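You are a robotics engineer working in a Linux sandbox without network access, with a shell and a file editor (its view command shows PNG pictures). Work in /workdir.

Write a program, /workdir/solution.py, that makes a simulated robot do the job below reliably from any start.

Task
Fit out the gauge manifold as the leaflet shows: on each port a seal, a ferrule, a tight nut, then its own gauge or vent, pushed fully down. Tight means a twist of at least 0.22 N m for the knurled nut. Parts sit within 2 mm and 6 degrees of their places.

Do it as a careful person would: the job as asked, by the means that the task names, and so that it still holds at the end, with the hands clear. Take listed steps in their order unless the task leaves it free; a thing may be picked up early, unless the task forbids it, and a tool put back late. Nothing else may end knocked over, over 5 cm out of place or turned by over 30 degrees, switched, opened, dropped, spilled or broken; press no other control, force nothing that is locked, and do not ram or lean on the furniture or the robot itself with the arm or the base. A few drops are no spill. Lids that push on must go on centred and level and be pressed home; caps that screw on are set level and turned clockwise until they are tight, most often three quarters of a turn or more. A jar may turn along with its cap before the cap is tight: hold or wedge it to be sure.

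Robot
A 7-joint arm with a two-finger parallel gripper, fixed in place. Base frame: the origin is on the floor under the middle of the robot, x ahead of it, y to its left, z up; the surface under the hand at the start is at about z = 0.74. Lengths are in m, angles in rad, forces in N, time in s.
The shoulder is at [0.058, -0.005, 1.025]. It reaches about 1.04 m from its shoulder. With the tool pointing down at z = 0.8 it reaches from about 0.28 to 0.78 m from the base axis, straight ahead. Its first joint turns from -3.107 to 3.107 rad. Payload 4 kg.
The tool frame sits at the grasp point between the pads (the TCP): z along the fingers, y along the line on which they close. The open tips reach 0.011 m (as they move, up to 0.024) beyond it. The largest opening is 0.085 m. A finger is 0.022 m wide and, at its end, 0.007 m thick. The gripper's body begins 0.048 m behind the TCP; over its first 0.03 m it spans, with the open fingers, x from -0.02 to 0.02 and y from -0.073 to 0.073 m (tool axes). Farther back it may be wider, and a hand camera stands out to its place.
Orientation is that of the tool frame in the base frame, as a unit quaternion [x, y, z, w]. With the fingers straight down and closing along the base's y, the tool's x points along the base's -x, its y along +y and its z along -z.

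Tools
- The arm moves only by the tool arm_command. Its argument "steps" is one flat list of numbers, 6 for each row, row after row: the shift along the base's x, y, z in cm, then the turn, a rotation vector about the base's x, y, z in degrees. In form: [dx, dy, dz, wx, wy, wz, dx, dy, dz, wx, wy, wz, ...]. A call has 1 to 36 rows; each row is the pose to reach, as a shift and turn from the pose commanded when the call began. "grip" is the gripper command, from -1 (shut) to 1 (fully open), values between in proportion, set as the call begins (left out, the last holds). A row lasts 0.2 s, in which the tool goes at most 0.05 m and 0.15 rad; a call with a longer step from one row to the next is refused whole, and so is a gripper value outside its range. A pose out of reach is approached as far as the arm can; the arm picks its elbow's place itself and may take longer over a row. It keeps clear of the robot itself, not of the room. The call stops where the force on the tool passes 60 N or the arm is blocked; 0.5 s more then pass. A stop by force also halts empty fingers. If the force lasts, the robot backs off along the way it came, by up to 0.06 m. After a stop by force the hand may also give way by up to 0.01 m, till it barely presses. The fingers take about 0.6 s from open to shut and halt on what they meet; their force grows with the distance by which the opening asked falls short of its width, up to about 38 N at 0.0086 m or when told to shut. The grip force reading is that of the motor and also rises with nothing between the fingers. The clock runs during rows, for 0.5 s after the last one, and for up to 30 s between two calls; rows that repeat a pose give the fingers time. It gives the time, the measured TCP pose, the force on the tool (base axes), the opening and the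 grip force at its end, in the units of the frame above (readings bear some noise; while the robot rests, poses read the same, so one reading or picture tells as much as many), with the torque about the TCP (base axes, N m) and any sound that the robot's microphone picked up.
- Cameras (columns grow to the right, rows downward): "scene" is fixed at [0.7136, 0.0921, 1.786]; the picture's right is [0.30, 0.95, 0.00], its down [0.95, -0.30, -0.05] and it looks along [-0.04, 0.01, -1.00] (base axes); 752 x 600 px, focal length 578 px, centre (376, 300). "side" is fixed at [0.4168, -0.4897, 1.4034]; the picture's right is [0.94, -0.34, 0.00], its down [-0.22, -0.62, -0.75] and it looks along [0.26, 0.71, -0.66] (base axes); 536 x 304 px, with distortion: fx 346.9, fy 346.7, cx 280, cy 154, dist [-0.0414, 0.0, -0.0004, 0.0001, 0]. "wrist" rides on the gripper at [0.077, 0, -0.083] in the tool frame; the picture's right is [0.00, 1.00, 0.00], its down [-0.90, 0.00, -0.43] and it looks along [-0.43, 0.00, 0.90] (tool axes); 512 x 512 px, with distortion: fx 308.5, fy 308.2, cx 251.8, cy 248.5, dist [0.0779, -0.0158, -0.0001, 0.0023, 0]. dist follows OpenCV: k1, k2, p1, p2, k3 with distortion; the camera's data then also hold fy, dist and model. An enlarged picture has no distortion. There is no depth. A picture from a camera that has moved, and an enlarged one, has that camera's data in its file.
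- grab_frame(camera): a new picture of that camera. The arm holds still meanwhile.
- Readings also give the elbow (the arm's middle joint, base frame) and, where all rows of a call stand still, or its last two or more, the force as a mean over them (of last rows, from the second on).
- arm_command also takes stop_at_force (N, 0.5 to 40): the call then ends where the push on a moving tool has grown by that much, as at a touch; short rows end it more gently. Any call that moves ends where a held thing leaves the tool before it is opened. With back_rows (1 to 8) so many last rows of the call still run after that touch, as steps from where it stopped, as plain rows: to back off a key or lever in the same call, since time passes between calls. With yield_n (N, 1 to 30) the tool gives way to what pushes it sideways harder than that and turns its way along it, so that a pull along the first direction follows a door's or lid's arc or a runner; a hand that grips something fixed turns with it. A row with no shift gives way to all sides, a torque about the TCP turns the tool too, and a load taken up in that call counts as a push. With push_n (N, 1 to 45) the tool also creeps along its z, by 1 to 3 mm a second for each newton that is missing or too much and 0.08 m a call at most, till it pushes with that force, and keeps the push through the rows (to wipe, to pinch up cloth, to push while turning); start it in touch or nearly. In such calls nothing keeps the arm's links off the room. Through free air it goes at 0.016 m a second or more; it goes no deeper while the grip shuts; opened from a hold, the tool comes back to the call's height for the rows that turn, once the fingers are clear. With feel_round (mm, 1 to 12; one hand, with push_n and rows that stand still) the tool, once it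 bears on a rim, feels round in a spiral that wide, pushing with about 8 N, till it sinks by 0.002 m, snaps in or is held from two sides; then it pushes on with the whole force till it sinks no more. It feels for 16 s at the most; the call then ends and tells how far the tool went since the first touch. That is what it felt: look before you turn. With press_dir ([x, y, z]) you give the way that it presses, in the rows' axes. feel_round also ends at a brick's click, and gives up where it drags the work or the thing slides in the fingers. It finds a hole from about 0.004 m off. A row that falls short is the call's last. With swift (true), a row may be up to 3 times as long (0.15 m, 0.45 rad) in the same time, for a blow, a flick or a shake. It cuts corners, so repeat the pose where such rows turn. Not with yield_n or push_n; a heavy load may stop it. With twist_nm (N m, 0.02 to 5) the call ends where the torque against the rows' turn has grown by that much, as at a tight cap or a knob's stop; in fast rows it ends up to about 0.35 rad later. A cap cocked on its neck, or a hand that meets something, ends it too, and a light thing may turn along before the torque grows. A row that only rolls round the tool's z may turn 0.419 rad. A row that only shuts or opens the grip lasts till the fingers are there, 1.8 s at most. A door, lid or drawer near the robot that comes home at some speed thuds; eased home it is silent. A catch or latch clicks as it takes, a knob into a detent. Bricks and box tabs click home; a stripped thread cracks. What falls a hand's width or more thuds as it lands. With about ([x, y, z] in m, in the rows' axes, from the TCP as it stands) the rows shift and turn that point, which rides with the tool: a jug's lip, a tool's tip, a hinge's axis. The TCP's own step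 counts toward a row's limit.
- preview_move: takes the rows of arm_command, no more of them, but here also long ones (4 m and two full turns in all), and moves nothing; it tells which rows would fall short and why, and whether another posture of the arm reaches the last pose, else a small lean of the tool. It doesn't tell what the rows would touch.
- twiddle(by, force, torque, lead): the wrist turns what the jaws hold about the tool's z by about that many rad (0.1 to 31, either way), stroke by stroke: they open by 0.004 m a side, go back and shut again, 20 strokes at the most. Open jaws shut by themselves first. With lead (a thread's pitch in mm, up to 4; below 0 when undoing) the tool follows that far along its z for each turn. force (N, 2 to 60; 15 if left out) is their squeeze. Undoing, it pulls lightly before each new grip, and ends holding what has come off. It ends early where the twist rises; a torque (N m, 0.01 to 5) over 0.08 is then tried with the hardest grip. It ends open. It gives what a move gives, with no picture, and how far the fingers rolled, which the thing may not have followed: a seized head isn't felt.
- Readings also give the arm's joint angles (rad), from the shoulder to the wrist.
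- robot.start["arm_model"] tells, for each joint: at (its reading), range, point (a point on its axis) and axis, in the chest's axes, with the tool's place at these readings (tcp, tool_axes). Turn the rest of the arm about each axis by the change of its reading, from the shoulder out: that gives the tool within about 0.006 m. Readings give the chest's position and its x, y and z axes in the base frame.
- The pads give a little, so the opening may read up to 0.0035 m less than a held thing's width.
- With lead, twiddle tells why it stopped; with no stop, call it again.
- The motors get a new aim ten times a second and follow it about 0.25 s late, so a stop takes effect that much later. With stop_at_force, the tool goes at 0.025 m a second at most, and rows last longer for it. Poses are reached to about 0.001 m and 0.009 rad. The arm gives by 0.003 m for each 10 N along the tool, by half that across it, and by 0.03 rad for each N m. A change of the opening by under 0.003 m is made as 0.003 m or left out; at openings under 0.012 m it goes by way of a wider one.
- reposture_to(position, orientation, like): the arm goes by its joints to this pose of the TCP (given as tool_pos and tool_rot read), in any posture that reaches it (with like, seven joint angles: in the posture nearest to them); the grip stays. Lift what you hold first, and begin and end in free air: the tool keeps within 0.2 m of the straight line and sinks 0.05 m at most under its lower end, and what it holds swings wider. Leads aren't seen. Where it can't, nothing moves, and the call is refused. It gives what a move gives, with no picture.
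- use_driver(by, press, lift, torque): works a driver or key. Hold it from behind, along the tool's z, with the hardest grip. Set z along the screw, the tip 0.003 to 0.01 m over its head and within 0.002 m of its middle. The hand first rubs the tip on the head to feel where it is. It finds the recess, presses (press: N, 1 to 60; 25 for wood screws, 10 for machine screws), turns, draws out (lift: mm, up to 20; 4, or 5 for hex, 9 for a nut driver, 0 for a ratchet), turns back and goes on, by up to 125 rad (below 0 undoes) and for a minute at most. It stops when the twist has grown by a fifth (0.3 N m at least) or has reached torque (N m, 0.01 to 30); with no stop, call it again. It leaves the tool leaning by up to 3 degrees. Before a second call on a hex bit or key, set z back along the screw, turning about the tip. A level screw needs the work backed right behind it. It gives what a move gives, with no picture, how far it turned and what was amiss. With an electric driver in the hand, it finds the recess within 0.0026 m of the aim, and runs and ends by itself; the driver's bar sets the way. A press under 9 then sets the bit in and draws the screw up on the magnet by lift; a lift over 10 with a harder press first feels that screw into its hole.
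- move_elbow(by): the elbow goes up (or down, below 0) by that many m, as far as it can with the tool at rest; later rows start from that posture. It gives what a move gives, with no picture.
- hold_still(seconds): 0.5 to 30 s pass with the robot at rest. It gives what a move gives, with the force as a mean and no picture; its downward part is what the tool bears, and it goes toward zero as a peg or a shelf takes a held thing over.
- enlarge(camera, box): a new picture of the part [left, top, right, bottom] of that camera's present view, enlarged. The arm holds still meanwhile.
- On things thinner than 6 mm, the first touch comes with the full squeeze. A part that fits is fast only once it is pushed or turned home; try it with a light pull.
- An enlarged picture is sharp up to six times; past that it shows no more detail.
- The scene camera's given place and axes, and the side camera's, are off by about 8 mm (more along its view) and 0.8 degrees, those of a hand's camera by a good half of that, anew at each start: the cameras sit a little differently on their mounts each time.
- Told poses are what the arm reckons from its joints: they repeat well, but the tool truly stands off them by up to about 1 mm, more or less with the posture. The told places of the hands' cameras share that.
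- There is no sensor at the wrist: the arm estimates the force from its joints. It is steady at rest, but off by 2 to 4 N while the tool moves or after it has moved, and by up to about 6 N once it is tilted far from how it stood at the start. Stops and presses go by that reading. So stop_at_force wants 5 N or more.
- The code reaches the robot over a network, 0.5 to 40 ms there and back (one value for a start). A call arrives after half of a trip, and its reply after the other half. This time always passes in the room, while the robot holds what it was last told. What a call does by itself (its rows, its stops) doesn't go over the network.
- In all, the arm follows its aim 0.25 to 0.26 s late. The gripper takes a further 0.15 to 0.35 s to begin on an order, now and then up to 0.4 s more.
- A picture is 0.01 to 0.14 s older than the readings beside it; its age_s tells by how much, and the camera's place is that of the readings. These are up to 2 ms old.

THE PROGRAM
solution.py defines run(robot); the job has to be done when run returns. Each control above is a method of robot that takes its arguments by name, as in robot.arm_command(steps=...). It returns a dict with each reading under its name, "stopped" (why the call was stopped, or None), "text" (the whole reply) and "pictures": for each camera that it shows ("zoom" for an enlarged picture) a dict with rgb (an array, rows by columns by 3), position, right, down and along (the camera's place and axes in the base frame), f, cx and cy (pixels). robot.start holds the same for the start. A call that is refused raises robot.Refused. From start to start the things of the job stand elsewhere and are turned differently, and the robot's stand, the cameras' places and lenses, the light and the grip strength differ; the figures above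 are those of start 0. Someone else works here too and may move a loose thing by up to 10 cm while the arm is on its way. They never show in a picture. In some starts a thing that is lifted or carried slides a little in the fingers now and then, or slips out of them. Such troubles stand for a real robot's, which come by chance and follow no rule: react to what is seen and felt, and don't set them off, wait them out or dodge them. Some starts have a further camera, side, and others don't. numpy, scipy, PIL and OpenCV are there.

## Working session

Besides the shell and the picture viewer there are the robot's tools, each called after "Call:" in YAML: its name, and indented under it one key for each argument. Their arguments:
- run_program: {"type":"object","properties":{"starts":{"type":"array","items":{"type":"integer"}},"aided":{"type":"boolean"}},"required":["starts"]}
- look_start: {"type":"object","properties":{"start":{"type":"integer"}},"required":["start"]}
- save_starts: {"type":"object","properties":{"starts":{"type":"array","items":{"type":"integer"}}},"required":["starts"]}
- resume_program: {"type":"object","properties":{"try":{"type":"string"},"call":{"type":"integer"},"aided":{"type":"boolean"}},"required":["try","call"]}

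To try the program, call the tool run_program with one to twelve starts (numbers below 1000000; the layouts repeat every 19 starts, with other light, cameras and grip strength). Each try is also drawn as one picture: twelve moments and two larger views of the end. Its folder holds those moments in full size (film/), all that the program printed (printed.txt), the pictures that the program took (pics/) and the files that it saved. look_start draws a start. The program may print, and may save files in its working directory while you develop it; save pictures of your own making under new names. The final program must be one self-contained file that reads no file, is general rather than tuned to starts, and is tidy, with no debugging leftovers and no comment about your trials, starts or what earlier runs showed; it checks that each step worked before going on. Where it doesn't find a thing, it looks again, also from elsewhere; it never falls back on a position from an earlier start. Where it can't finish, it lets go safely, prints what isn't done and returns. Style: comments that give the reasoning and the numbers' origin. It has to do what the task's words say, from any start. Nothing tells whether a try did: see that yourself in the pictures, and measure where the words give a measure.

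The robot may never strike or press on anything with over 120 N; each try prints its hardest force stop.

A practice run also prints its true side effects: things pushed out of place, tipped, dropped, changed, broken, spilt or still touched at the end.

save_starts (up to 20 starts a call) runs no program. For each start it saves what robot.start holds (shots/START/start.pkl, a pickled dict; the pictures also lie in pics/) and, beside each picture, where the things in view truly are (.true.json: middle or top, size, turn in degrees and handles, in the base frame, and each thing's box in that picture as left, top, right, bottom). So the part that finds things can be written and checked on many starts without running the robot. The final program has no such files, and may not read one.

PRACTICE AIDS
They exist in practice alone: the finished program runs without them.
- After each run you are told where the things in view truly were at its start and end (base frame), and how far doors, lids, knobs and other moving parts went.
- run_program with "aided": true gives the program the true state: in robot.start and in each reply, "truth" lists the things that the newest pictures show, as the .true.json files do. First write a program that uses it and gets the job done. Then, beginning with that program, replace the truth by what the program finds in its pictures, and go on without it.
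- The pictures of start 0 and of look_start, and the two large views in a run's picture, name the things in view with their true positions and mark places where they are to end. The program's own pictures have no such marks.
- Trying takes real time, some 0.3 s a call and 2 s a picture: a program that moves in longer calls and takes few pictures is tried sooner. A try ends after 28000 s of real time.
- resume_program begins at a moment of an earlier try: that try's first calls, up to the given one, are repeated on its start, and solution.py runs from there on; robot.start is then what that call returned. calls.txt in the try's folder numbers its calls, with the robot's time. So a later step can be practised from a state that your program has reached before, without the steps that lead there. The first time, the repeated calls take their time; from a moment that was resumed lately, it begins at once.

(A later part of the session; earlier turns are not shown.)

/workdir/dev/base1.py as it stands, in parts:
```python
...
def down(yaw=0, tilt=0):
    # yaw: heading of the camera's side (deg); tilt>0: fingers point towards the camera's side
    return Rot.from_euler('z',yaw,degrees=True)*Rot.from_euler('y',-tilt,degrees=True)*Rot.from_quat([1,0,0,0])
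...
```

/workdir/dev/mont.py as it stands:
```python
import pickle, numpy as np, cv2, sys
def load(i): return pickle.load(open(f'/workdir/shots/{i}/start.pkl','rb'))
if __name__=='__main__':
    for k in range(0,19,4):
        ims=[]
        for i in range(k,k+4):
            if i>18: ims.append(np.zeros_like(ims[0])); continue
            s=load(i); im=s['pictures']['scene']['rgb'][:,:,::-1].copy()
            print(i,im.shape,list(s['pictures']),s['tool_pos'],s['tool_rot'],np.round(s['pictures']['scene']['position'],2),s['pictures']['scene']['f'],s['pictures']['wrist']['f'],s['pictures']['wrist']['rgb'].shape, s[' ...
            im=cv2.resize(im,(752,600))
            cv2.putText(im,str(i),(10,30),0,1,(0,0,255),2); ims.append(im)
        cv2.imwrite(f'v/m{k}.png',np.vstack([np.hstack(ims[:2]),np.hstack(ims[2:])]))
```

View /workdir/v/a.png

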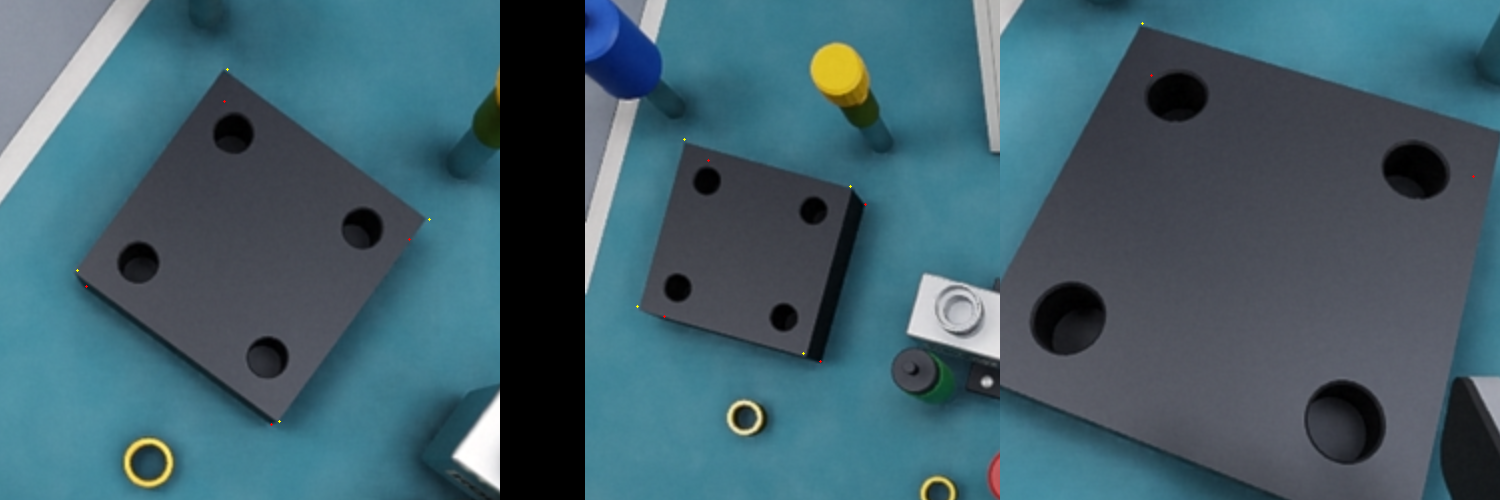

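```bash
mkdir -p /workdir/dev/src; cd /workdir; cat > dev/src/a_head.py <<'E'
"""Fits out the gauge manifold: a seal, a ferrule, a tight nut and a gauge on each of four ports.

The steps follow the leaflet: all seals, all ferrules, all nuts, then the gauges. The hand camera
is first calibrated on the ports, which are bolted down. From then on each wide picture updates a
list of the loose things, and each grasp is chosen against that list for reach and clearance. A
part is measured on the table, again in the fingers, and last in its place.

Lengths are in m and angles in rad; the tables of shapes are in mm.
"""
import itertools
from dataclasses import dataclass
from functools import cached_property

import cv2
import numpy as np
from scipy.optimize import least_squares
from scipy.spatial.transform import Rotation

MM = 0.001
DEG = np.pi / 180
EAST, NORTH, UP = np.eye(3)


class Trouble(Exception):
    """A step did not work; the caller looks again and tries anew."""


# ---------------------------------------------------------------------------------- geometry

def unit(v):
    return v / np.linalg.norm(v, axis=-1, keepdims=True)


def wrap(angle):
    return (angle + np.pi) % (2 * np.pi) - np.pi


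def heading(v):
    return np.arctan2(v[..., 1], v[..., 0])


def gap(a, b):
    """Distance as seen from above."""
    return np.linalg.norm((a - b)[..., :2], axis=-1)


def turn(rotvec):
    return Rotation.from_rotvec(rotvec).as_matrix()


def lattice(*axes):
    """All combinations of the given values, one to a row."""
    return np.stack(np.meshgrid(*axes, indexing="ij"), -1).reshape(-1, len(axes)).astype(float)


def circle(radius, z=0.0, n=48):
    a = np.arange(n) * 2 * np.pi / n
    return np.stack([radius * np.cos(a), radius * np.sin(a), np.full(n, z)], 1)


@dataclass
class Pose:
    """A frame: its origin, and its axes as the columns of R."""
    p: np.ndarray
    R: np.ndarray

    @staticmethod
    def level(p, yaw=0.0):
        return Pose(np.array(p, float), turn(UP * yaw))

    @property
    def axis(self):
        return self.R[:, 2]

    @property
    def yaw(self):
        return heading(self.R[:, 0])

    def __call__(self, local):
        return np.asarray(local) @ self.R.T + self.p

    def __mul__(self, inner):
        return Pose(self(inner.p), self.R @ inner.R)

    def local(self, points):
        return (np.asarray(points) - self.p) @ self.R

    def inverse(self):
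        return Pose(self.local(np.zeros(3)), self.R.T)

    def shifted(self, by):
        return Pose(self.p + by, self.R)

    def turned(self, rotvec, pivot):
        R = turn(rotvec)
        return Pose(R @ (self.p - pivot) + pivot, R @ self.R)


# ------------------------------------------------------------------------------------ shapes
# All sizes were measured in enlarged pictures of the calibrated hand camera.

MAT, WHITE, DARK, YELLOW, RED, BLUE, GREEN, OTHER, UNSEEN = range(9)


class Shape:
    """A turned part. Its outline runs up the outside and, for a ring, down the inside, as
    (radius, height over the foot, colour of the stretch that follows)."""

    def __init__(self, name, outline, creases=(), grip_at=0.0, grip_radius=None):
        self.name = name
        self.outline = np.array([row[:2] for row in outline]) * MM
        self.colours = [row[2] for row in outline]
        self.creases = np.array(creases).reshape(-1, 2) * MM   # circles that show as edges
        self.radius, self.height = self.outline.max(0)
        self.grip_at = grip_at * MM                            # height at which the pads bear
        self.width = 2 * (grip_radius * MM if grip_radius else self.radius)
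        # The section on a 0.25 mm raster, shrunk so that no surface hides itself.
        section = np.zeros((480, 128), np.uint8)
        cv2.fillPoly(section, [np.round(self.outline / (0.25 * MM) + [0, 8]).astype(np.int32)], 1)
        self.section = cv2.erode(section, np.ones((3, 3), np.uint8))

    def hides(self, points, eye):
        """Which points, given in the part's frame, it hides from an eye in that frame."""
        walk = points[:, None] + unit(eye - points)[:, None] * np.geomspace(MM, 0.11, 40)[:, None]
        r = np.clip(np.hypot(walk[..., 0], walk[..., 1]) / (0.25 * MM) + 0.5, 0, 127).astype(int)
        z = np.clip(walk[..., 2] / (0.25 * MM) + 8.5, 0, 479).astype(int)
        return self.section[z, r].any(1)

    def stretches(self):
        return zip(self.outline, self.outline[1:], self.colours)

    def edges(self, eye):
        """Points on the visible creases and flanks, and the way the edge runs at each."""
        points = [circle(r, z, 72) for r, z in self.creases]
        ways = [np.cross(UP, ring) for ring in points]
        for (r0, z0), (r1, z1), _ in self.stretches():
            if r0 == r1 and z1 - z0 > 10 * MM and np.hypot(*eye[:2]) > 1.5 * r0:
                spread = np.arccos(r0 / np.hypot(*eye[:2]))
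                for a in heading(eye) + np.array([-spread, spread]):
                    points.append(lattice([r0 * np.cos(a)], [r0 * np.sin(a)], np.arange(z0, z1, MM)))
                    ways.append(np.tile(UP, (len(points[-1]), 1)))
        points, ways = np.vstack(points), unit(np.vstack(ways))
        seen = ~self.hides(points, eye)
        return points[seen], ways[seen]


SEAL = Shape("seal", [(10, 2, DARK), (10.6, 0.6, DARK), (13.4, 0.6, DARK), (14, 2, DARK),
                      (13.4, 3.4, DARK), (10.6, 3.4, DARK)],
             creases=[(14, 2), (10, 2)], grip_at=2)
FERRULE = Shape("ferrule", [(14, 0, OTHER), (14, 9, YELLOW), (13, 10, YELLOW), (10.7, 10, YELLOW),
                            (9.8, 9, OTHER), (9.8, 0, OTHER)],
                creases=[(14, 9), (13, 10), (10.7, 10), (9.8, 9)], grip_at=7)
NUT = Shape("nut", [(20.5, 0, OTHER), (20.5, 17, WHITE), (19.7, 18, WHITE), (11.3, 18, WHITE),
                    (10, 17, OTHER), (10, 14, OTHER), (17, 14, OTHER), (17, 0, OTHER)],
            creases=[(20.5, 17), (19.7, 18), (11.3, 18), (10, 17)], grip_at=9)
PORT = Shape("port", [(17, 0, WHITE), (17, 19, WHITE), (16.1, 20, WHITE), (14.9, 20, WHITE),
                      (14.2, 19, WHITE), (14.2, 13, WHITE), (10, 13, WHITE), (10, 0, WHITE)],
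             creases=[(16.1, 20), (14.9, 20), (10.5, 13)])

STEM = [(0, 0, OTHER), (9.5, 0, OTHER), (9.5, 42, OTHER)]
VENT = Shape("vent fitting",
             STEM + [(13, 42, OTHER), (13, 70, YELLOW), (4.5, 70, OTHER), (4.5, 76, YELLOW),
                     (17.3, 76, YELLOW), (17.3, 92, YELLOW), (0, 92, YELLOW)],
             creases=[(13, 42), (13, 70), (17.3, 76), (17.3, 92)], grip_at=84)
COLD_CATHODE = Shape("cold cathode gauge",
                     STEM + [(17, 42, OTHER), (17, 50, BLUE), (25, 50, BLUE), (25, 94, BLUE),
                             (23, 96, BLUE), (7, 96, OTHER), (7, 110, OTHER), (0, 110, OTHER)],
                     creases=[(25, 50), (25, 94), (23, 96), (7, 110)], grip_at=80)
THERMOCOUPLE = Shape("thermocouple gauge",
                     STEM + [(16, 42, GREEN), (16, 82, GREEN), (15, 82, DARK), (15, 94, DARK),
                             (4, 94, DARK), (4, 105, DARK), (0, 105, DARK)],
                     creases=[(16, 42), (16, 82), (15, 94), (4, 105)], grip_at=72)
THERMAL = Shape("thermal gauge",
                STEM + [(13, 42, OTHER), (13, 50, RED), (20, 50, RED), (20, 97, RED), (17, 100, RED),
                        (6, 100, DARK), (6, 108, DARK), (0, 108, DARK)],
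                creases=[(20, 50), (20, 97), (17, 100), (6, 108)], grip_at=80)

RINGS = (SEAL, FERRULE, NUT)
# In the leaflet's order from the yellow end cap: VENT, HIGH VAC, FORELINE, ROUGH.
GAUGES = (VENT, COLD_CATHODE, THERMOCOUPLE, THERMAL)
PAINT = {VENT: YELLOW, COLD_CATHODE: BLUE, THERMOCOUPLE: GREEN, THERMAL: RED}

# The manifold's frame lies on the table under the middle of its bar, x away from the end cap.
PORT_FEET = np.array([[x, 0, 56] for x in (-120, -40, 40, 120)]) * MM
END_CAP = np.array([-176, 0, 50]) * MM
RIDGE_TOP = 15 * MM            # the seals lie on two ridges that run along their board's x
LEAFLET_SLOPE = np.array([0, np.sin(30 * DEG), np.cos(30 * DEG)])   # from its lower edge, x, up


@dataclass(eq=False)
class Thing:
    """A loose part; the origin of its pose is the middle of its foot."""
    shape: Shape
    pose: Pose

    @property
    def middle(self):
        return self.pose(UP * self.shape.height / 2)

    @property
    def upright(self):
        return self.pose.axis[2] > 0.7

E
cat > dev/src/b_vision.py <<'E'

# ------------------------------------------------------------------------------------ vision

MAT_RGB = np.array([68, 130, 142])   # the teal mat in plain light; it serves as the grey card


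class View:
    """A picture and its camera. `mount` corrects the camera's told place: a shift and a turn in
    its own axes. `gain` carries a colour balance over to a picture that shows little mat."""

    def __init__(self, picture, mount=np.zeros(6), gain=None):
        self.f = picture["f"]
        self.centre = np.array([picture["cx"], picture["cy"]]) - 0.5
        self.rgb = np.ascontiguousarray(picture["rgb"])
        if picture.get("dist") is not None:
            ideal = np.array([[self.f, 0, self.centre[0]], [0, self.f, self.centre[1]], [0, 0, 1]])
            real = ideal.copy()
            real[1, 1] = picture.get("fy", self.f)
            self.rgb = cv2.undistort(self.rgb, real, np.array(picture["dist"]), None, ideal)
        u, _, vt = np.linalg.svd(np.array([picture["right"], picture["down"], picture["along"]]).T)
        self.told = Pose(np.array(picture["position"]), u @ vt)
        self.camera = self.told * Pose(mount[:3], turn(mount[3:]))
        self.unseen = np.zeros(self.rgb.shape[:2], np.uint8)
        self.gain = self.balance() if gain is None else gain
        self.shares = {}

    def pixels(self, points):
        q = self.camera.local(points)
        return self.centre + self.f * q[..., :2] / np.maximum(q[..., 2:], MM)

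    def on_plane(self, pixel, z):
        ray = self.camera.R @ np.append((np.asarray(pixel) - self.centre) / self.f, 1)
        return self.camera.p + ray * (z - self.camera.p[2]) / min(ray[2], -1e-6)

    def sample(self, image, points, beyond=0):
        at = self.pixels(points).astype(np.float32)
        rows = at.reshape(-1, at.shape[-2], 2)
        values = cv2.remap(image, rows, None, cv2.INTER_LINEAR, borderValue=beyond)
        return values.reshape(at.shape[:-1] + image.shape[2:])

    def cover(self, corners):
        """Marks what lies behind the convex body with these corners as unseen."""
        at = np.clip(self.pixels(corners), -2e4, 2e4).astype(np.int32)
        cv2.fillConvexPoly(self.unseen, cv2.convexHull(at), 1)
        self.shares.clear()

    def sees(self, points):
        return self.sample(self.unseen, np.atleast_2d(points), beyond=1) == 0

    def balance(self):
        h, s, v = cv2.split(cv2.cvtColor(self.rgb.astype(np.float32), cv2.COLOR_RGB2HSV))
        mat = (h > 165) & (h < 205) & (s > 0.3) & (v > 60)
        return MAT_RGB / np.median(self.rgb[mat], 0) if mat.mean() > 0.02 else np.ones(3)

    @cached_property
    def even(self):
        return cv2.GaussianBlur((self.rgb * self.gain).astype(np.float32), (0, 0), 0.6)

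    @cached_property
    def colours(self):
        """The colour class of each pixel, by hue (degrees), saturation and brightness."""
        h, s, v = cv2.split(cv2.cvtColor(self.even, cv2.COLOR_RGB2HSV))
        tinted = (s > 0.3) & (s * v > 20)
        return np.select([tinted & ((h < 14) | (h > 340)), tinted & (h > 30) & (h < 68),
                          tinted & (h > 95) & (h < 168), tinted & (h >= 168) & (h < 207),
                          tinted & (h >= 207) & (h < 245), tinted, v > 118],
                         [RED, YELLOW, GREEN, MAT, BLUE, OTHER, WHITE], DARK).astype(np.uint8)

    def share(self, colour, points):
        """How far the picture has this colour at each point, from 0 to 1."""
        if colour not in self.shares:
            mask = (self.colours == colour) & (self.unseen == 0)
            self.shares[colour] = cv2.GaussianBlur(mask.astype(np.float32), (0, 0), 1.0)
        return self.sample(self.shares[colour], points)

    def blobs(self, colour, z, least):
        """Middles, on the plane at z, of patches of this colour of at least that area (m^2)."""
        mask = ((self.colours == colour) & (self.unseen == 0)).astype(np.uint8)
        _, _, stats, middles = cv2.connectedComponentsWithStats(mask)
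        found = []
        for area, middle in zip(stats[1:, cv2.CC_STAT_AREA], middles[1:]):
            at = self.on_plane(middle, z)
            if area > 8 and least < area * (self.camera.local(at)[2] / self.f) ** 2 < 0.005:
                found.append(at)
        return found

    @cached_property
    def slopes(self):
        """Squared slopes (xx, xy, yy) summed over the colours, so that any contrast is an edge."""
        smooth = cv2.GaussianBlur(self.rgb.astype(np.float32), (0, 0), 1.2)
        gy, gx = np.gradient(smooth, axis=(0, 1))
        return np.stack([(gx * gx).sum(2), (gx * gy).sum(2), (gy * gy).sum(2)], 2)


def best_fit(score, points, pose, pivot, ways, finest=1 / 8):
    """Moves `points` of a body at `pose` to where `score` is highest; gives that pose and score.

    `ways` lists (shift, turn about pivot, count): a step and how many of them are tried either
    way. The best of that grid is then polished with ever smaller steps."""
    steps = np.array([np.append(shift, rotvec) for shift, rotvec, _ in ways])
    arms = (pose(points) - pivot).astype(np.float32)

    def best_of(trials):
        scores = []
        for chunk in np.array_split(trials @ steps, 1 + len(trials) * len(points) // 300000):
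            turned = arms @ turn(chunk[:, 3:]).transpose(0, 2, 1)
            scores.append(score(turned + pivot + chunk[:, None, :3]))
        scores = np.concatenate(scores)
        return trials[scores.argmax()], scores.max()

    x, value = best_of(lattice(*[range(-count, count + 1) for _, _, count in ways]))
    around, size = lattice(*[(0, -1, 1)] * len(ways)), 0.5
    for _ in range(40):
        better, value = best_of(x + size * around)
        size /= 2 if np.array_equal(better, x) else 1
        x = better
        if size < finest:
            break
    return pose.turned((x @ steps)[3:], pivot).shifted((x @ steps)[:3]), value


def slide(direction, step, count):
    return direction * step, np.zeros(3), count


def swing(axis, step, count):
    return np.zeros(3), axis * step, count


def fit_colours(views, pattern, pose, pivot, ways):
    """Fits a pattern, a list of (points, colour, weight); the score is a mean over the views."""
    ends = np.cumsum([len(points) for points, _, _ in pattern])

    def score(trials):
        groups = np.split(trials, ends[:-1], axis=1)
        return sum(weight * view.share(colour, group).mean(1) for view in views
                   for group, (_, colour, weight) in zip(groups, pattern)) / len(views)

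    return best_fit(score, np.vstack([points for points, _, _ in pattern]), pose, pivot, ways)


def fit_edges(view, edges, pose, pivot, ways):
    """Fits edges, given as points and directions. An edge scores by the root of the slope across
    it less that along it: strong contrasts don't dominate, and texture counts for nothing."""
    points, directions = edges
    seen = view.sees(pose(points))
    if seen.sum() < 30:
        return pose, 0.0
    points, directions = points[seen], directions[seen]
    tx, ty = unit(view.pixels(pose(points + directions * MM)) - view.pixels(pose(points))).T
    across = np.stack([ty * ty, -2 * tx * ty, tx * tx], 1).astype(np.float32)
    along = np.stack([tx * tx, 2 * tx * ty, ty * ty], 1).astype(np.float32)

    def score(trials):
        slopes = view.sample(view.slopes, trials)
        root = [np.sqrt(np.sqrt(np.abs(np.einsum("knc,nc->kn", slopes, w)))) for w in (across, along)]
        return (root[0] - root[1]).mean(1)

    return best_fit(score, points, pose, pivot, ways, finest=1 / 32)


def fit_shape(view, shape, pose, ways, pivot=None):
    """Fits a part's edges; which of them show is settled anew once it is nearly found."""
    pivot = UP * shape.height if pivot is None else pose.local(pivot)
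    for these in (ways, [(shift, rotvec, 1) for shift, rotvec, _ in ways]):
        pose, score = fit_edges(view, shape.edges(pose.local(view.camera.p)), pose, pose(pivot), these)
    return pose, score


def frame_points(half_x, half_y, z, step=8):
    """Points round a rectangle; the arguments are in mm."""
    xs, ys = (np.linspace(-h, h, 2 + int(2 * h / step)) for h in (half_x, half_y))
    return np.vstack([lattice(xs, [-half_y, half_y], [z]), lattice([-half_x, half_x], ys, [z])]) * MM


def on_leaflet(points):
    return points[:, :1] * EAST + points[:, 1:2] * LEAFLET_SLOPE + 0.15 * LEAFLET_SLOPE


# Each pattern has its colour just inside the body's rim, and lacks it just outside.
MANIFOLD_LOOK = [(frame_points(151, 19, 56), WHITE, 1), (frame_points(159, 27, 56), WHITE, -1),
                 (lattice([-179, -173], [-10, 0, 10], [52]) * MM, YELLOW, 0.3),
                 (lattice([-110, -88, 88, 110], [-58, -45, 45, 58], [6]) * MM, DARK, 0.3)]
RACK_LOOK = [(frame_points(61, 61, 30, 12), DARK, 0.5), (frame_points(25, 25, 30, 12), DARK, 0.5),
             (frame_points(69, 69, 30, 12), DARK, -0.6), (frame_points(85, 85, 0, 16), MAT, 0.3)]
BOARD_LOOK = [(frame_points(51, 51, 3, 12), WHITE, 0.6), (frame_points(10, 10, 3), WHITE, 0.4),
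              (frame_points(59, 59, 3, 12), WHITE, -0.6), (frame_points(66, 66, 0, 16), MAT, 0.3)]
LEAFLET_LOOK = [(on_leaflet(frame_points(208, 146, 0, 16)), WHITE, 0.5),
                (on_leaflet(lattice(np.linspace(-200, 200, 21), [-144, -130], [0]) * MM), WHITE, 0.5),
                (on_leaflet(frame_points(218, 156, 0, 16)), WHITE, -0.5),
                (lattice(np.linspace(-200, 200, 21), [-5, -15], [0]) * MM, MAT, 0.5)]


def on_table(step, count, turn_step, turn_count):
    return [slide(EAST, step, count), slide(NORTH, step, count), swing(UP, turn_step, turn_count)]


def find_manifold(view, table):
    """Tries the bar at every heading from each yellow patch that could be its end cap."""
    fits = [fit_colours([view], MANIFOLD_LOOK, Pose.level(cap - END_CAP), cap,
                        on_table(5 * MM, 1, 3 * DEG, 60))
            for cap in view.blobs(YELLOW, table + END_CAP[2], 100e-6) if 0.25 < gap(cap, 0) < 1.1]
    pose, score = max(fits, key=lambda fit: fit[1], default=(None, 0))
    return pose if score > 0.85 else None


def find_square(views, look, near):
    """The rack or the seals' board, within 0.2 m of `near`."""
    pose, score = fit_colours(views, look, near, near.p, on_table(12 * MM, 17, 15 * DEG, 3))
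    return fit_colours(views, look, pose, pose.p, on_table(3 * MM, 2, 3 * DEG, 3))


def find_leaflet(views, near):
    return fit_colours(views, LEAFLET_LOOK, near, near.p, on_table(14 * MM, 12, 4 * DEG, 9))


def ring_contrast(view, shape):
    """An image in which this kind of ring is brighter than its hole and than its surroundings,
    and the difference that counts as full."""
    r, g, b = cv2.split(view.even)
    if shape is FERRULE:
        return (r + g) / 2 - b, 45
    if shape is NUT:
        return np.minimum(r, b), 45
    return -(g + b) / 2, 35


def find_rings(view, shape, foot_z, around, reach, least=0.55):
    """Level rings within `reach` of `around`, as (score, foot), the best first. The score is the
    share of 16 spokes along which the ring stands out, so a partly hidden one still counts."""
    step = 1.25 * MM
    count = int(reach / step) + 24
    ticks = np.arange(-count, count + 1) * step
    plane = lattice(around[0] + ticks, around[1] + ticks, [foot_z + shape.height])
    plane = plane.reshape(len(ticks), len(ticks), 3)
    image, full = ring_contrast(view, shape)
    flat = view.sample(np.where(view.unseen > 0, np.float32("nan"), image), plane, beyond=np.nan)
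    inner, outer = shape.outline[:, 0].min(), shape.radius

    def at(offset):
        i, j = 24 + np.round(offset[:2] / step).astype(int)
        return flat[i:i + len(ticks) - 48, j:j + len(ticks) - 48]

    score = 0
    for spoke in circle(1, n=16):
        beside = np.maximum(at(spoke * (inner - 3.5 * MM)), at(spoke * (outer + 3.5 * MM)))
        score = score + np.nan_to_num(np.clip((at(spoke * (inner + outer) / 2) - beside) / full, -0.5, 1.5))
    score = cv2.GaussianBlur(score / 16, (0, 0), 0.7)
    found = []
    while score.max() > least and len(found) < 8:
        i, j = np.unravel_index(score.argmax(), score.shape)
        found.append((score[i, j], plane[i + 24, j + 24] - UP * shape.height))
        cv2.circle(score, (int(j), int(i)), int(1.6 * outer / step), 0, -1)
    return found


def gauge_look(shape, eye):
    """The colour pattern of a gauge seen from `eye`: its painted faces, and a rim round them."""
    faces, rim = {}, []
    for (r0, z0), (r1, z1), colour in shape.stretches():
        length = np.hypot(r1 - r0, z1 - z0)
        count = max(1, round(length / (5 * MM)))
        for share in (np.arange(count) + 0.5) / count if colour != OTHER else ():
            r = r0 + share * (r1 - r0)
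            ring = circle(r, z0 + share * (z1 - z0), max(4, int(r / MM)))
            normal = (unit(ring * [1, 1, 0]) * (z1 - z0) - UP * (r1 - r0)) / length
            facing = np.sum(normal * unit(eye - ring), 1)
            faces.setdefault(colour, []).append(ring[(facing > 0.3) & ~shape.hides(ring, eye)])
            rim.append(ring + 5 * MM * normal)
    faces = {colour: np.vstack(points) for colour, points in faces.items()}
    rim = np.vstack(rim)
    rim = rim[~shape.hides(rim, eye) & ~shape.hides(rim, 2 * rim - eye)]
    total = sum(map(len, faces.values()))
    pattern = [(points, colour, len(points) / total) for colour, points in faces.items() if len(points)]
    return pattern + [(rim, colour, -0.7) for colour in {PAINT[shape], max(faces, key=lambda c: len(faces[c]))}]


def resting(shape, middle, table, lying_towards=None):
    """The pose of a gauge whose head is over `middle`: on its stem, or with its head that way."""
    if lying_towards is None:
        return Pose.level([middle[0], middle[1], table])
    # The vent's knob is too short to lie on, so it rests on knob and stem, head 6 degrees up.
    pitch = 84 * DEG if shape is VENT else 90 * DEG
    R = turn(UP * lying_towards) @ turn(NORTH * pitch)
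    return Pose(np.append(middle[:2], table + shape.radius) - R[:, 2] * shape.grip_at, R)


def fit_gauge(view, shape, pose, step, count):
    ways = on_table(step, count, 5 * DEG, 1)[:2 if pose.axis[2] > 0.7 else 3]
    look = gauge_look(shape, pose.local(view.camera.p))
    return fit_colours([view], look, pose, pose(UP * shape.grip_at), ways)


def find_gauge(view, shape, table, allowed):
    """Tries the gauge standing and lying at each patch of its colour; gives (pose, score)."""
    fits = []
    for colour in (PAINT[shape], DARK) if shape is THERMOCOUPLE else (PAINT[shape],):
        for head in view.blobs(colour, table + shape.grip_at, 150e-6):
            if allowed(head):
                fits.append(fit_gauge(view, shape, resting(shape, head, table), 4 * MM, 5))
    for head in view.blobs(PAINT[shape], table + shape.radius, 300e-6):
        if allowed(head):
            fits += [fit_gauge(view, shape, resting(shape, head, table, towards), 5 * MM, 3)
                     for towards in np.arange(12) * 30 * DEG]
    pose, score = max(fits, key=lambda fit: fit[1], default=(None, 0))
    return fit_gauge(view, shape, pose, 2 * MM, 1) if score > 0.3 else (None, 0)

E
cat > dev/t1.py <<'E'
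import sys,json,time,pickle; sys.path.insert(0,'dev')
from mont import load
exec(open('dev/src/a_head.py').read()+open('dev/src/b_vision.py').read())
np.set_printoptions(precision=3,suppress=True,linewidth=200)
PAL=np.array([(142,130,68),(255,255,255),(0,0,0),(0,220,255),(0,0,255),(255,0,0),(0,200,0),(255,0,255),(90,90,90)],np.uint8)
def dots(im,v,P,col):
    for u in v.pixels(P): cv2.circle(im,(int(u[0]),int(u[1])),1,col,-1)
ims=[]; out={}
for i in map(int,sys.argv[1:]):
    t0=time.time(); v=View(load(i)['pictures']['scene']); m=find_manifold(v,0.74); im=PAL[v.colours]
    if m is None: print(i,'none'); ims.append(im); continue
    sc=fit_colours([v],MANIFOLD_LOOK,m,m.p,on_table(MM,1,DEG,1))[1]; t1=time.time()
    rack,rs=find_square([v],RACK_LOOK,m*Pose.level([0.3,0,0])); board,bs=find_square([v],BOARD_LOOK,m*Pose.level([-0.28,0,0]))
    leaf,ls=find_leaflet([v],m*Pose.level([0,-0.22,0],np.pi))
    print(i,'man',m.p[:2],round(m.yaw/DEG),'%.2f'%sc,'ports r',gap(m(PORT_FEET),np.array([0.06,0,0])),'rack',m.local(rack.p)[:2],'%.2f'%rs,'board',m.local(board.p)[:2],'%.2f'%bs,'leaf',m.local(leaf.p)[:2],round(wrap(leaf.yaw-m.yaw-np.pi)/DEG),'%.2f'%ls,'%.1f %.1f'%(t1-t0,time.time()-t1))
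    for p,l in ((m,MANIFOLD_LOOK),(rack,RACK_LOOK),(board,BOARD_LOOK),(leaf,LEAFLET_LOOK)): dots(im,v,p(l[0][0]),(0,128,255))
    ims.append(im); out[i]=[(p.p,p.yaw) for p in (m,rack,board,leaf)]
pickle.dump(out,open('dev/fixed.pkl','wb'))
if len(ims)>=4: cv2.imwrite('v/a.png',np.vstack([np.hstack(ims[i:i+2]) for i in (0,2)]))
E
python3 dev/t1.py 21 23 33 29 $(seq 0 56) | tail -n 57
```

```text
0 man [0.687 0.164] 90 1.26 ports r [0.627 0.639 0.659 0.689] rack [ 0.298 -0.008] 1.17 board [-0.253 -0.03 ] 1.24 leaf [-0.086 -0.193] 12 1.21 0.2 0.4
1 man [0.552 0.26 ] 90 1.29 ports r [0.512 0.539 0.576 0.621] rack [ 0.296 -0.009] 1.15 board [-0.338 -0.05 ] 1.26 leaf [-0.082 -0.164] -8 1.14 0.2 0.4
2 man [0.63  0.196] 91 1.26 ports r [0.576 0.591 0.616 0.65 ] rack [ 0.3   -0.007] 1.21 board [-0.306 -0.043] 1.25 leaf [ 0.06  -0.153] 2 1.45 0.2 0.4
3 man [ 0.513 -0.388] 45 1.19 ports r [0.599 0.595 0.601 0.617] rack [ 0.297 -0.006] 1.18 board [-0.243  0.018] 1.11 leaf [-0.04  -0.163] -6 1.44 0.2 0.5
4 man [0.606 0.1  ] 90 1.22 ports r [0.546 0.549 0.564 0.59 ] rack [0.24  0.052] 1.09 board [-0.266  0.039] 0.92 leaf [ 0.017 -0.171] 1 1.39 0.2 0.4
5 man [0.636 0.262] 90 1.23 ports r [0.593 0.617 0.651 0.692] rack [ 0.302 -0.007] 1.09 board [-0.263 -0.011] 1.27 leaf [ 0.007 -0.15 ] -1 1.33 0.2 0.4
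6 man [0.632 0.201] 90 1.26 ports r [0.578 0.594 0.621 0.656] rack [ 0.308 -0.008] 1.14 board [-0.324 -0.025] 1.25 leaf [-0.021 -0.148] 3 1.33 0.2 0.4
7 man [0.622 0.283] 90 1.25 ports r [0.585 0.612 0.648 0.691] rack [0.268 0.022] 1.17 board [-0.325  0.001] 1.27 leaf [-0.096 -0.152] -11 1.14 0.2 0.4
8 man [ 0.569 -0.26 ] 44 1.26 ports r [0.545 0.56  0.585 0.62 ] rack [ 0.296 -0.006] 1.24 board [-0.311  0.02 ] 1.26 leaf [-0.09  -0.172] 7 1.36 0.2 0.4
9 man [0.691 0.102] 90 1.29 ports r [0.631 0.634 0.647 0.669] rack [ 0.318 -0.04 ] 1.05 board [-0.32  -0.013] 1.25 leaf [-0.038 -0.194] 14 1.35 0.2 0.4
10 man [0.679 0.049] 90 1.26 ports r [0.623 0.619 0.626 0.642] rack [ 0.295 -0.008] 1.26 board [-0.303  0.046] 1.26 leaf [-0.01 -0.15] -6 1.38 0.2 0.4
11 man [0.584 0.103] 90 1.22 ports r [0.524 0.527 0.543 0.569] rack [ 0.312 -0.012] 0.96 board [-0.293 -0.029] 1.26 leaf [-0.086 -0.19 ] 12 1.14 0.2 0.4
12 man [0.595 0.258] 90 1.17 ports r [0.554 0.578 0.613 0.655] rack [ 0.304 -0.011] 1.14 board [-0.323 -0.11 ] 1.17 leaf [ 0.091 -0.166] -1 1.39 0.2 0.4
13 man [0.673 0.158] 90 1.25 ports r [0.614 0.624 0.644 0.673] rack [ 0.287 -0.004] 0.99 board [-0.299 -0.036] 1.29 leaf [ 0.016 -0.164] 4 1.16 0.2 0.4
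14 man [0.682 0.059] 89 1.19 ports r [0.623 0.622 0.63  0.649] rack [ 0.305 -0.005] 1.07 board [-0.211  0.083] 1.26 leaf [-0.085 -0.151] 1 1.45 0.2 0.4
15 man [0.695 0.098] 90 1.31 ports r [0.635 0.637 0.65  0.672] rack [ 0.299 -0.006] 1.16 board [-0.275 -0.02 ] 1.28 leaf [-0.09  -0.138] -3 1.28 0.1 0.4
16 man [0.628 0.204] 90 1.29 ports r [0.574 0.591 0.619 0.654] rack [ 0.298 -0.007] 1.26 board [-0.276  0.01 ] 1.25 leaf [-0.089 -0.159] 10 1.29 0.2 0.4
17 man [0.601 0.057] 90 1.24 ports r [0.545 0.541 0.55  0.569] rack [ 0.308 -0.013] 1.07 board [-0.27   0.003] 1.23 leaf [ 0.102 -0.161] -5 1.28 0.2 0.4
18 man [0.703 0.116] 90 1.26 ports r [0.643 0.647 0.661 0.684] rack [ 0.303 -0.009] 1.18 board [-0.262  0.007] 1.27 leaf [ 0.032 -0.19 ] -16 1.29 0.1 0.4
19 man [0.681 0.167] 90 1.20 ports r [0.624 0.634 0.655 0.684] rack [ 0.306 -0.006] 1.13 board [-0.251 -0.032] 1.25 leaf [-0.052 -0.188] 12 1.43 0.1 0.4
20 man [0.571 0.259] 89 1.21 ports r [0.528 0.555 0.593 0.638] rack [ 0.303 -0.006] 1.11 board [-0.341 -0.056] 1.12 leaf [-0.036 -0.177] -8 1.38 0.2 0.4
21 man [0.644 0.204] 90 1.21 ports r [0.589 0.606 0.633 0.669] rack [ 0.308 -0.009] 1.11 board [-0.303 -0.044] 1.25 leaf [ 0.066 -0.153] 2 1.34 0.2 0.4
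22 man [ 0.513 -0.38 ] 45 1.25 ports r [0.593 0.589 0.597 0.614] rack [ 0.307 -0.011] 1.12 board [-0.243  0.018] 1.10 leaf [-0.037 -0.166] -6 1.31 0.2 0.4
23 man [0.585 0.114] 89 0.94 ports r [0.524 0.53  0.548 0.576] rack [0.232 0.052] 1.14 board [-0.265  0.037] 0.85 leaf [ 0.015 -0.164] 2 1.39 0.2 0.4
24 man [0.629 0.246] 90 1.24 ports r [0.583 0.605 0.637 0.676] rack [ 0.299 -0.007] 1.24 board [-0.266 -0.011] 1.14 leaf [ 0.005 -0.148] -1 1.39 0.2 0.5
25 man [0.629 0.212] 90 1.25 ports r [0.576 0.595 0.622 0.659] rack [ 0.306 -0.004] 1.12 board [-0.324 -0.028] 1.24 leaf [-0.023 -0.152] 4 1.36 0.2 0.5
26 man [0.651 0.268] 90 1.25 ports r [0.61  0.634 0.667 0.707] rack [0.264 0.023] 1.12 board [-0.326 -0.004] 1.26 leaf [-0.065 -0.16 ] -11 1.35 0.2 0.4
27 man [ 0.562 -0.27 ] 45 1.16 ports r [0.548 0.56  0.583 0.616] rack [ 0.299 -0.008] 1.06 board [-0.313  0.02 ] 1.26 leaf [-0.09  -0.174] 7 1.29 0.2 0.4
28 man [0.696 0.113] 90 1.18 ports r [0.635 0.64  0.655 0.678] rack [ 0.324 -0.038] 0.98 board [-0.311 -0.012] 1.27 leaf [-0.033 -0.192] 14 1.46 0.2 0.4
29 man [0.684 0.062] 90 1.22 ports r [0.627 0.625 0.633 0.65 ] rack [ 0.303 -0.011] 0.95 board [-0.301  0.045] 1.27 leaf [-0.009 -0.155] -6 1.44 0.2 0.4
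30 man [0.577 0.101] 90 1.23 ports r [0.517 0.521 0.537 0.563] rack [ 0.299 -0.011] 1.21 board [-0.297 -0.027] 1.23 leaf [-0.065 -0.18 ] 12 1.39 0.2 0.4
31 man [0.581 0.257] 90 1.18 ports r [0.538 0.564 0.6   0.643] rack [ 0.299 -0.006] 1.13 board [-0.318 -0.109] 1.25 leaf [ 0.091 -0.163] -1 1.44 0.2 0.4
32 man [0.687 0.164] 90 1.30 ports r [0.628 0.639 0.66  0.689] rack [ 0.284 -0.   ] 1.19 board [-0.302 -0.035] 1.26 leaf [-0.011 -0.164] 4 1.16 0.2 0.4
33 man [0.676 0.07 ] 90 1.20 ports r [0.619 0.617 0.626 0.644] rack [ 0.311 -0.009] 1.07 board [-0.212  0.089] 1.21 leaf [-0.089 -0.146] 1 1.30 0.2 0.4
34 man [0.682 0.121] 90 1.18 ports r [0.622 0.627 0.643 0.668] rack [ 0.306 -0.012] 1.12 board [-0.277 -0.02 ] 1.03 leaf [-0.141 -0.139] -3 1.08 0.2 0.3
35 man [0.625 0.21 ] 90 1.26 ports r [0.572 0.59  0.618 0.655] rack [ 0.3   -0.009] 1.15 board [-0.273  0.012] 1.26 leaf [-0.088 -0.156] 9 1.33 0.2 0.3
36 man [0.6  0.08] 90 1.24 ports r [0.541 0.541 0.553 0.575] rack [ 0.302 -0.012] 1.12 board [-0.269  0.001] 1.22 leaf [ 0.096 -0.161] -5 1.45 0.2 0.4
37 man [0.689 0.101] 90 1.19 ports r [0.63  0.632 0.645 0.667] rack [ 0.3   -0.006] 1.18 board [-0.261  0.004] 1.24 leaf [ 0.035 -0.19 ] -15 1.43 0.1 0.4
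38 man [0.699 0.148] 90 1.24 ports r [0.64  0.648 0.666 0.693] rack [ 0.298 -0.01 ] 1.14 board [-0.255 -0.033] 1.23 leaf [-0.058 -0.19 ] 12 1.35 0.2 0.4
39 man [0.58  0.263] 91 1.19 ports r [0.541 0.567 0.602 0.645] rack [ 0.302 -0.011] 1.19 board [-0.341 -0.049] 1.21 leaf [-0.005 -0.178] -8 1.08 0.2 0.4
40 man [0.61 0.2 ] 90 1.28 ports r [0.555 0.573 0.601 0.637] rack [ 0.294 -0.005] 1.15 board [-0.301 -0.043] 1.27 leaf [ 0.061 -0.15 ] 2 1.39 0.2 0.4
41 none
42 man [0.559 0.126] 90 1.30 ports r [0.5   0.507 0.526 0.556] rack [0.233 0.052] 1.14 board [-0.263  0.039] 1.26 leaf [ 0.014 -0.164] 1 1.41 0.2 0.4
43 man [0.615 0.246] 89 1.18 ports r [0.568 0.592 0.625 0.666] rack [ 0.303 -0.008] 1.16 board [-0.265 -0.014] 0.92 leaf [ 0.008 -0.152] -1 1.36 0.2 0.4
44 man [0.628 0.205] 90 1.29 ports r [0.574 0.591 0.618 0.654] rack [ 0.299 -0.008] 1.24 board [-0.325 -0.025] 1.00 leaf [-0.028 -0.148] 3 1.46 0.1 0.4
45 man [0.62  0.259] 90 1.29 ports r [0.578 0.602 0.635 0.676] rack [0.268 0.023] 1.13 board [-0.329 -0.002] 1.26 leaf [-0.066 -0.16 ] -11 1.33 0.2 0.4
46 man [ 0.57  -0.255] 45 1.17 ports r [0.545 0.559 0.584 0.619] rack [ 0.301 -0.009] 1.15 board [-0.314  0.02 ] 1.03 leaf [-0.059 -0.171] 7 1.16 0.2 0.4
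47 man [0.689 0.093] 90 1.23 ports r [0.63  0.632 0.643 0.664] rack [ 0.326 -0.037] 1.16 board [-0.319 -0.013] 1.19 leaf [-0.035 -0.194] 15 1.30 0.2 0.4
48 man [0.682 0.044] 90 1.29 ports r [0.627 0.622 0.628 0.644] rack [ 0.298 -0.007] 1.27 board [-0.307  0.046] 1.25 leaf [-0.012 -0.153] -6 1.43 0.2 0.4
49 man [0.582 0.111] 89 1.30 ports r [0.521 0.527 0.544 0.573] rack [ 0.301 -0.011] 1.12 board [-0.293 -0.027] 1.29 leaf [-0.06  -0.175] 12 1.28 0.2 0.4
50 man [0.592 0.258] 90 1.24 ports r [0.549 0.574 0.61  0.653] rack [ 0.302 -0.009] 1.15 board [-0.319 -0.109] 1.27 leaf [ 0.092 -0.163] -1 1.37 0.2 0.4
51 man [0.688 0.163] 90 1.26 ports r [0.63  0.64  0.66  0.688] rack [ 0.291 -0.005] 1.12 board [-0.303 -0.037] 1.27 leaf [ 0.065 -0.163] 4 1.35 0.1 0.4
52 man [0.704 0.055] 90 1.30 ports r [0.648 0.645 0.652 0.668] rack [ 0.295 -0.01 ] 1.19 board [-0.213  0.087] 1.21 leaf [-0.093 -0.145] 0 1.40 0.2 0.4
53 man [0.679 0.121] 90 1.17 ports r [0.618 0.624 0.64  0.665] rack [ 0.306 -0.006] 1.05 board [-0.275 -0.018] 1.21 leaf [-0.088 -0.138] -3 1.31 0.2 0.4
54 man [0.632 0.211] 90 1.28 ports r [0.58  0.597 0.624 0.66 ] rack [ 0.299 -0.011] 1.17 board [-0.277  0.01 ] 1.20 leaf [-0.091 -0.16 ] 8 1.37 0.1 0.4
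55 man [0.588 0.05 ] 90 1.14 ports r [0.533 0.528 0.535 0.555] rack [ 0.301 -0.009] 1.09 board [-0.268  0.   ] 1.26 leaf [ 0.102 -0.157] -4 1.26 0.2 0.4
56 man [0.675 0.123] 89 1.29 ports r [0.613 0.62  0.637 0.664] rack [ 0.299 -0.007] 1.24 board [-0.258  0.006] 1.27 leaf [ 0.033 -0.186] -16 1.34 0.1 0.4
```

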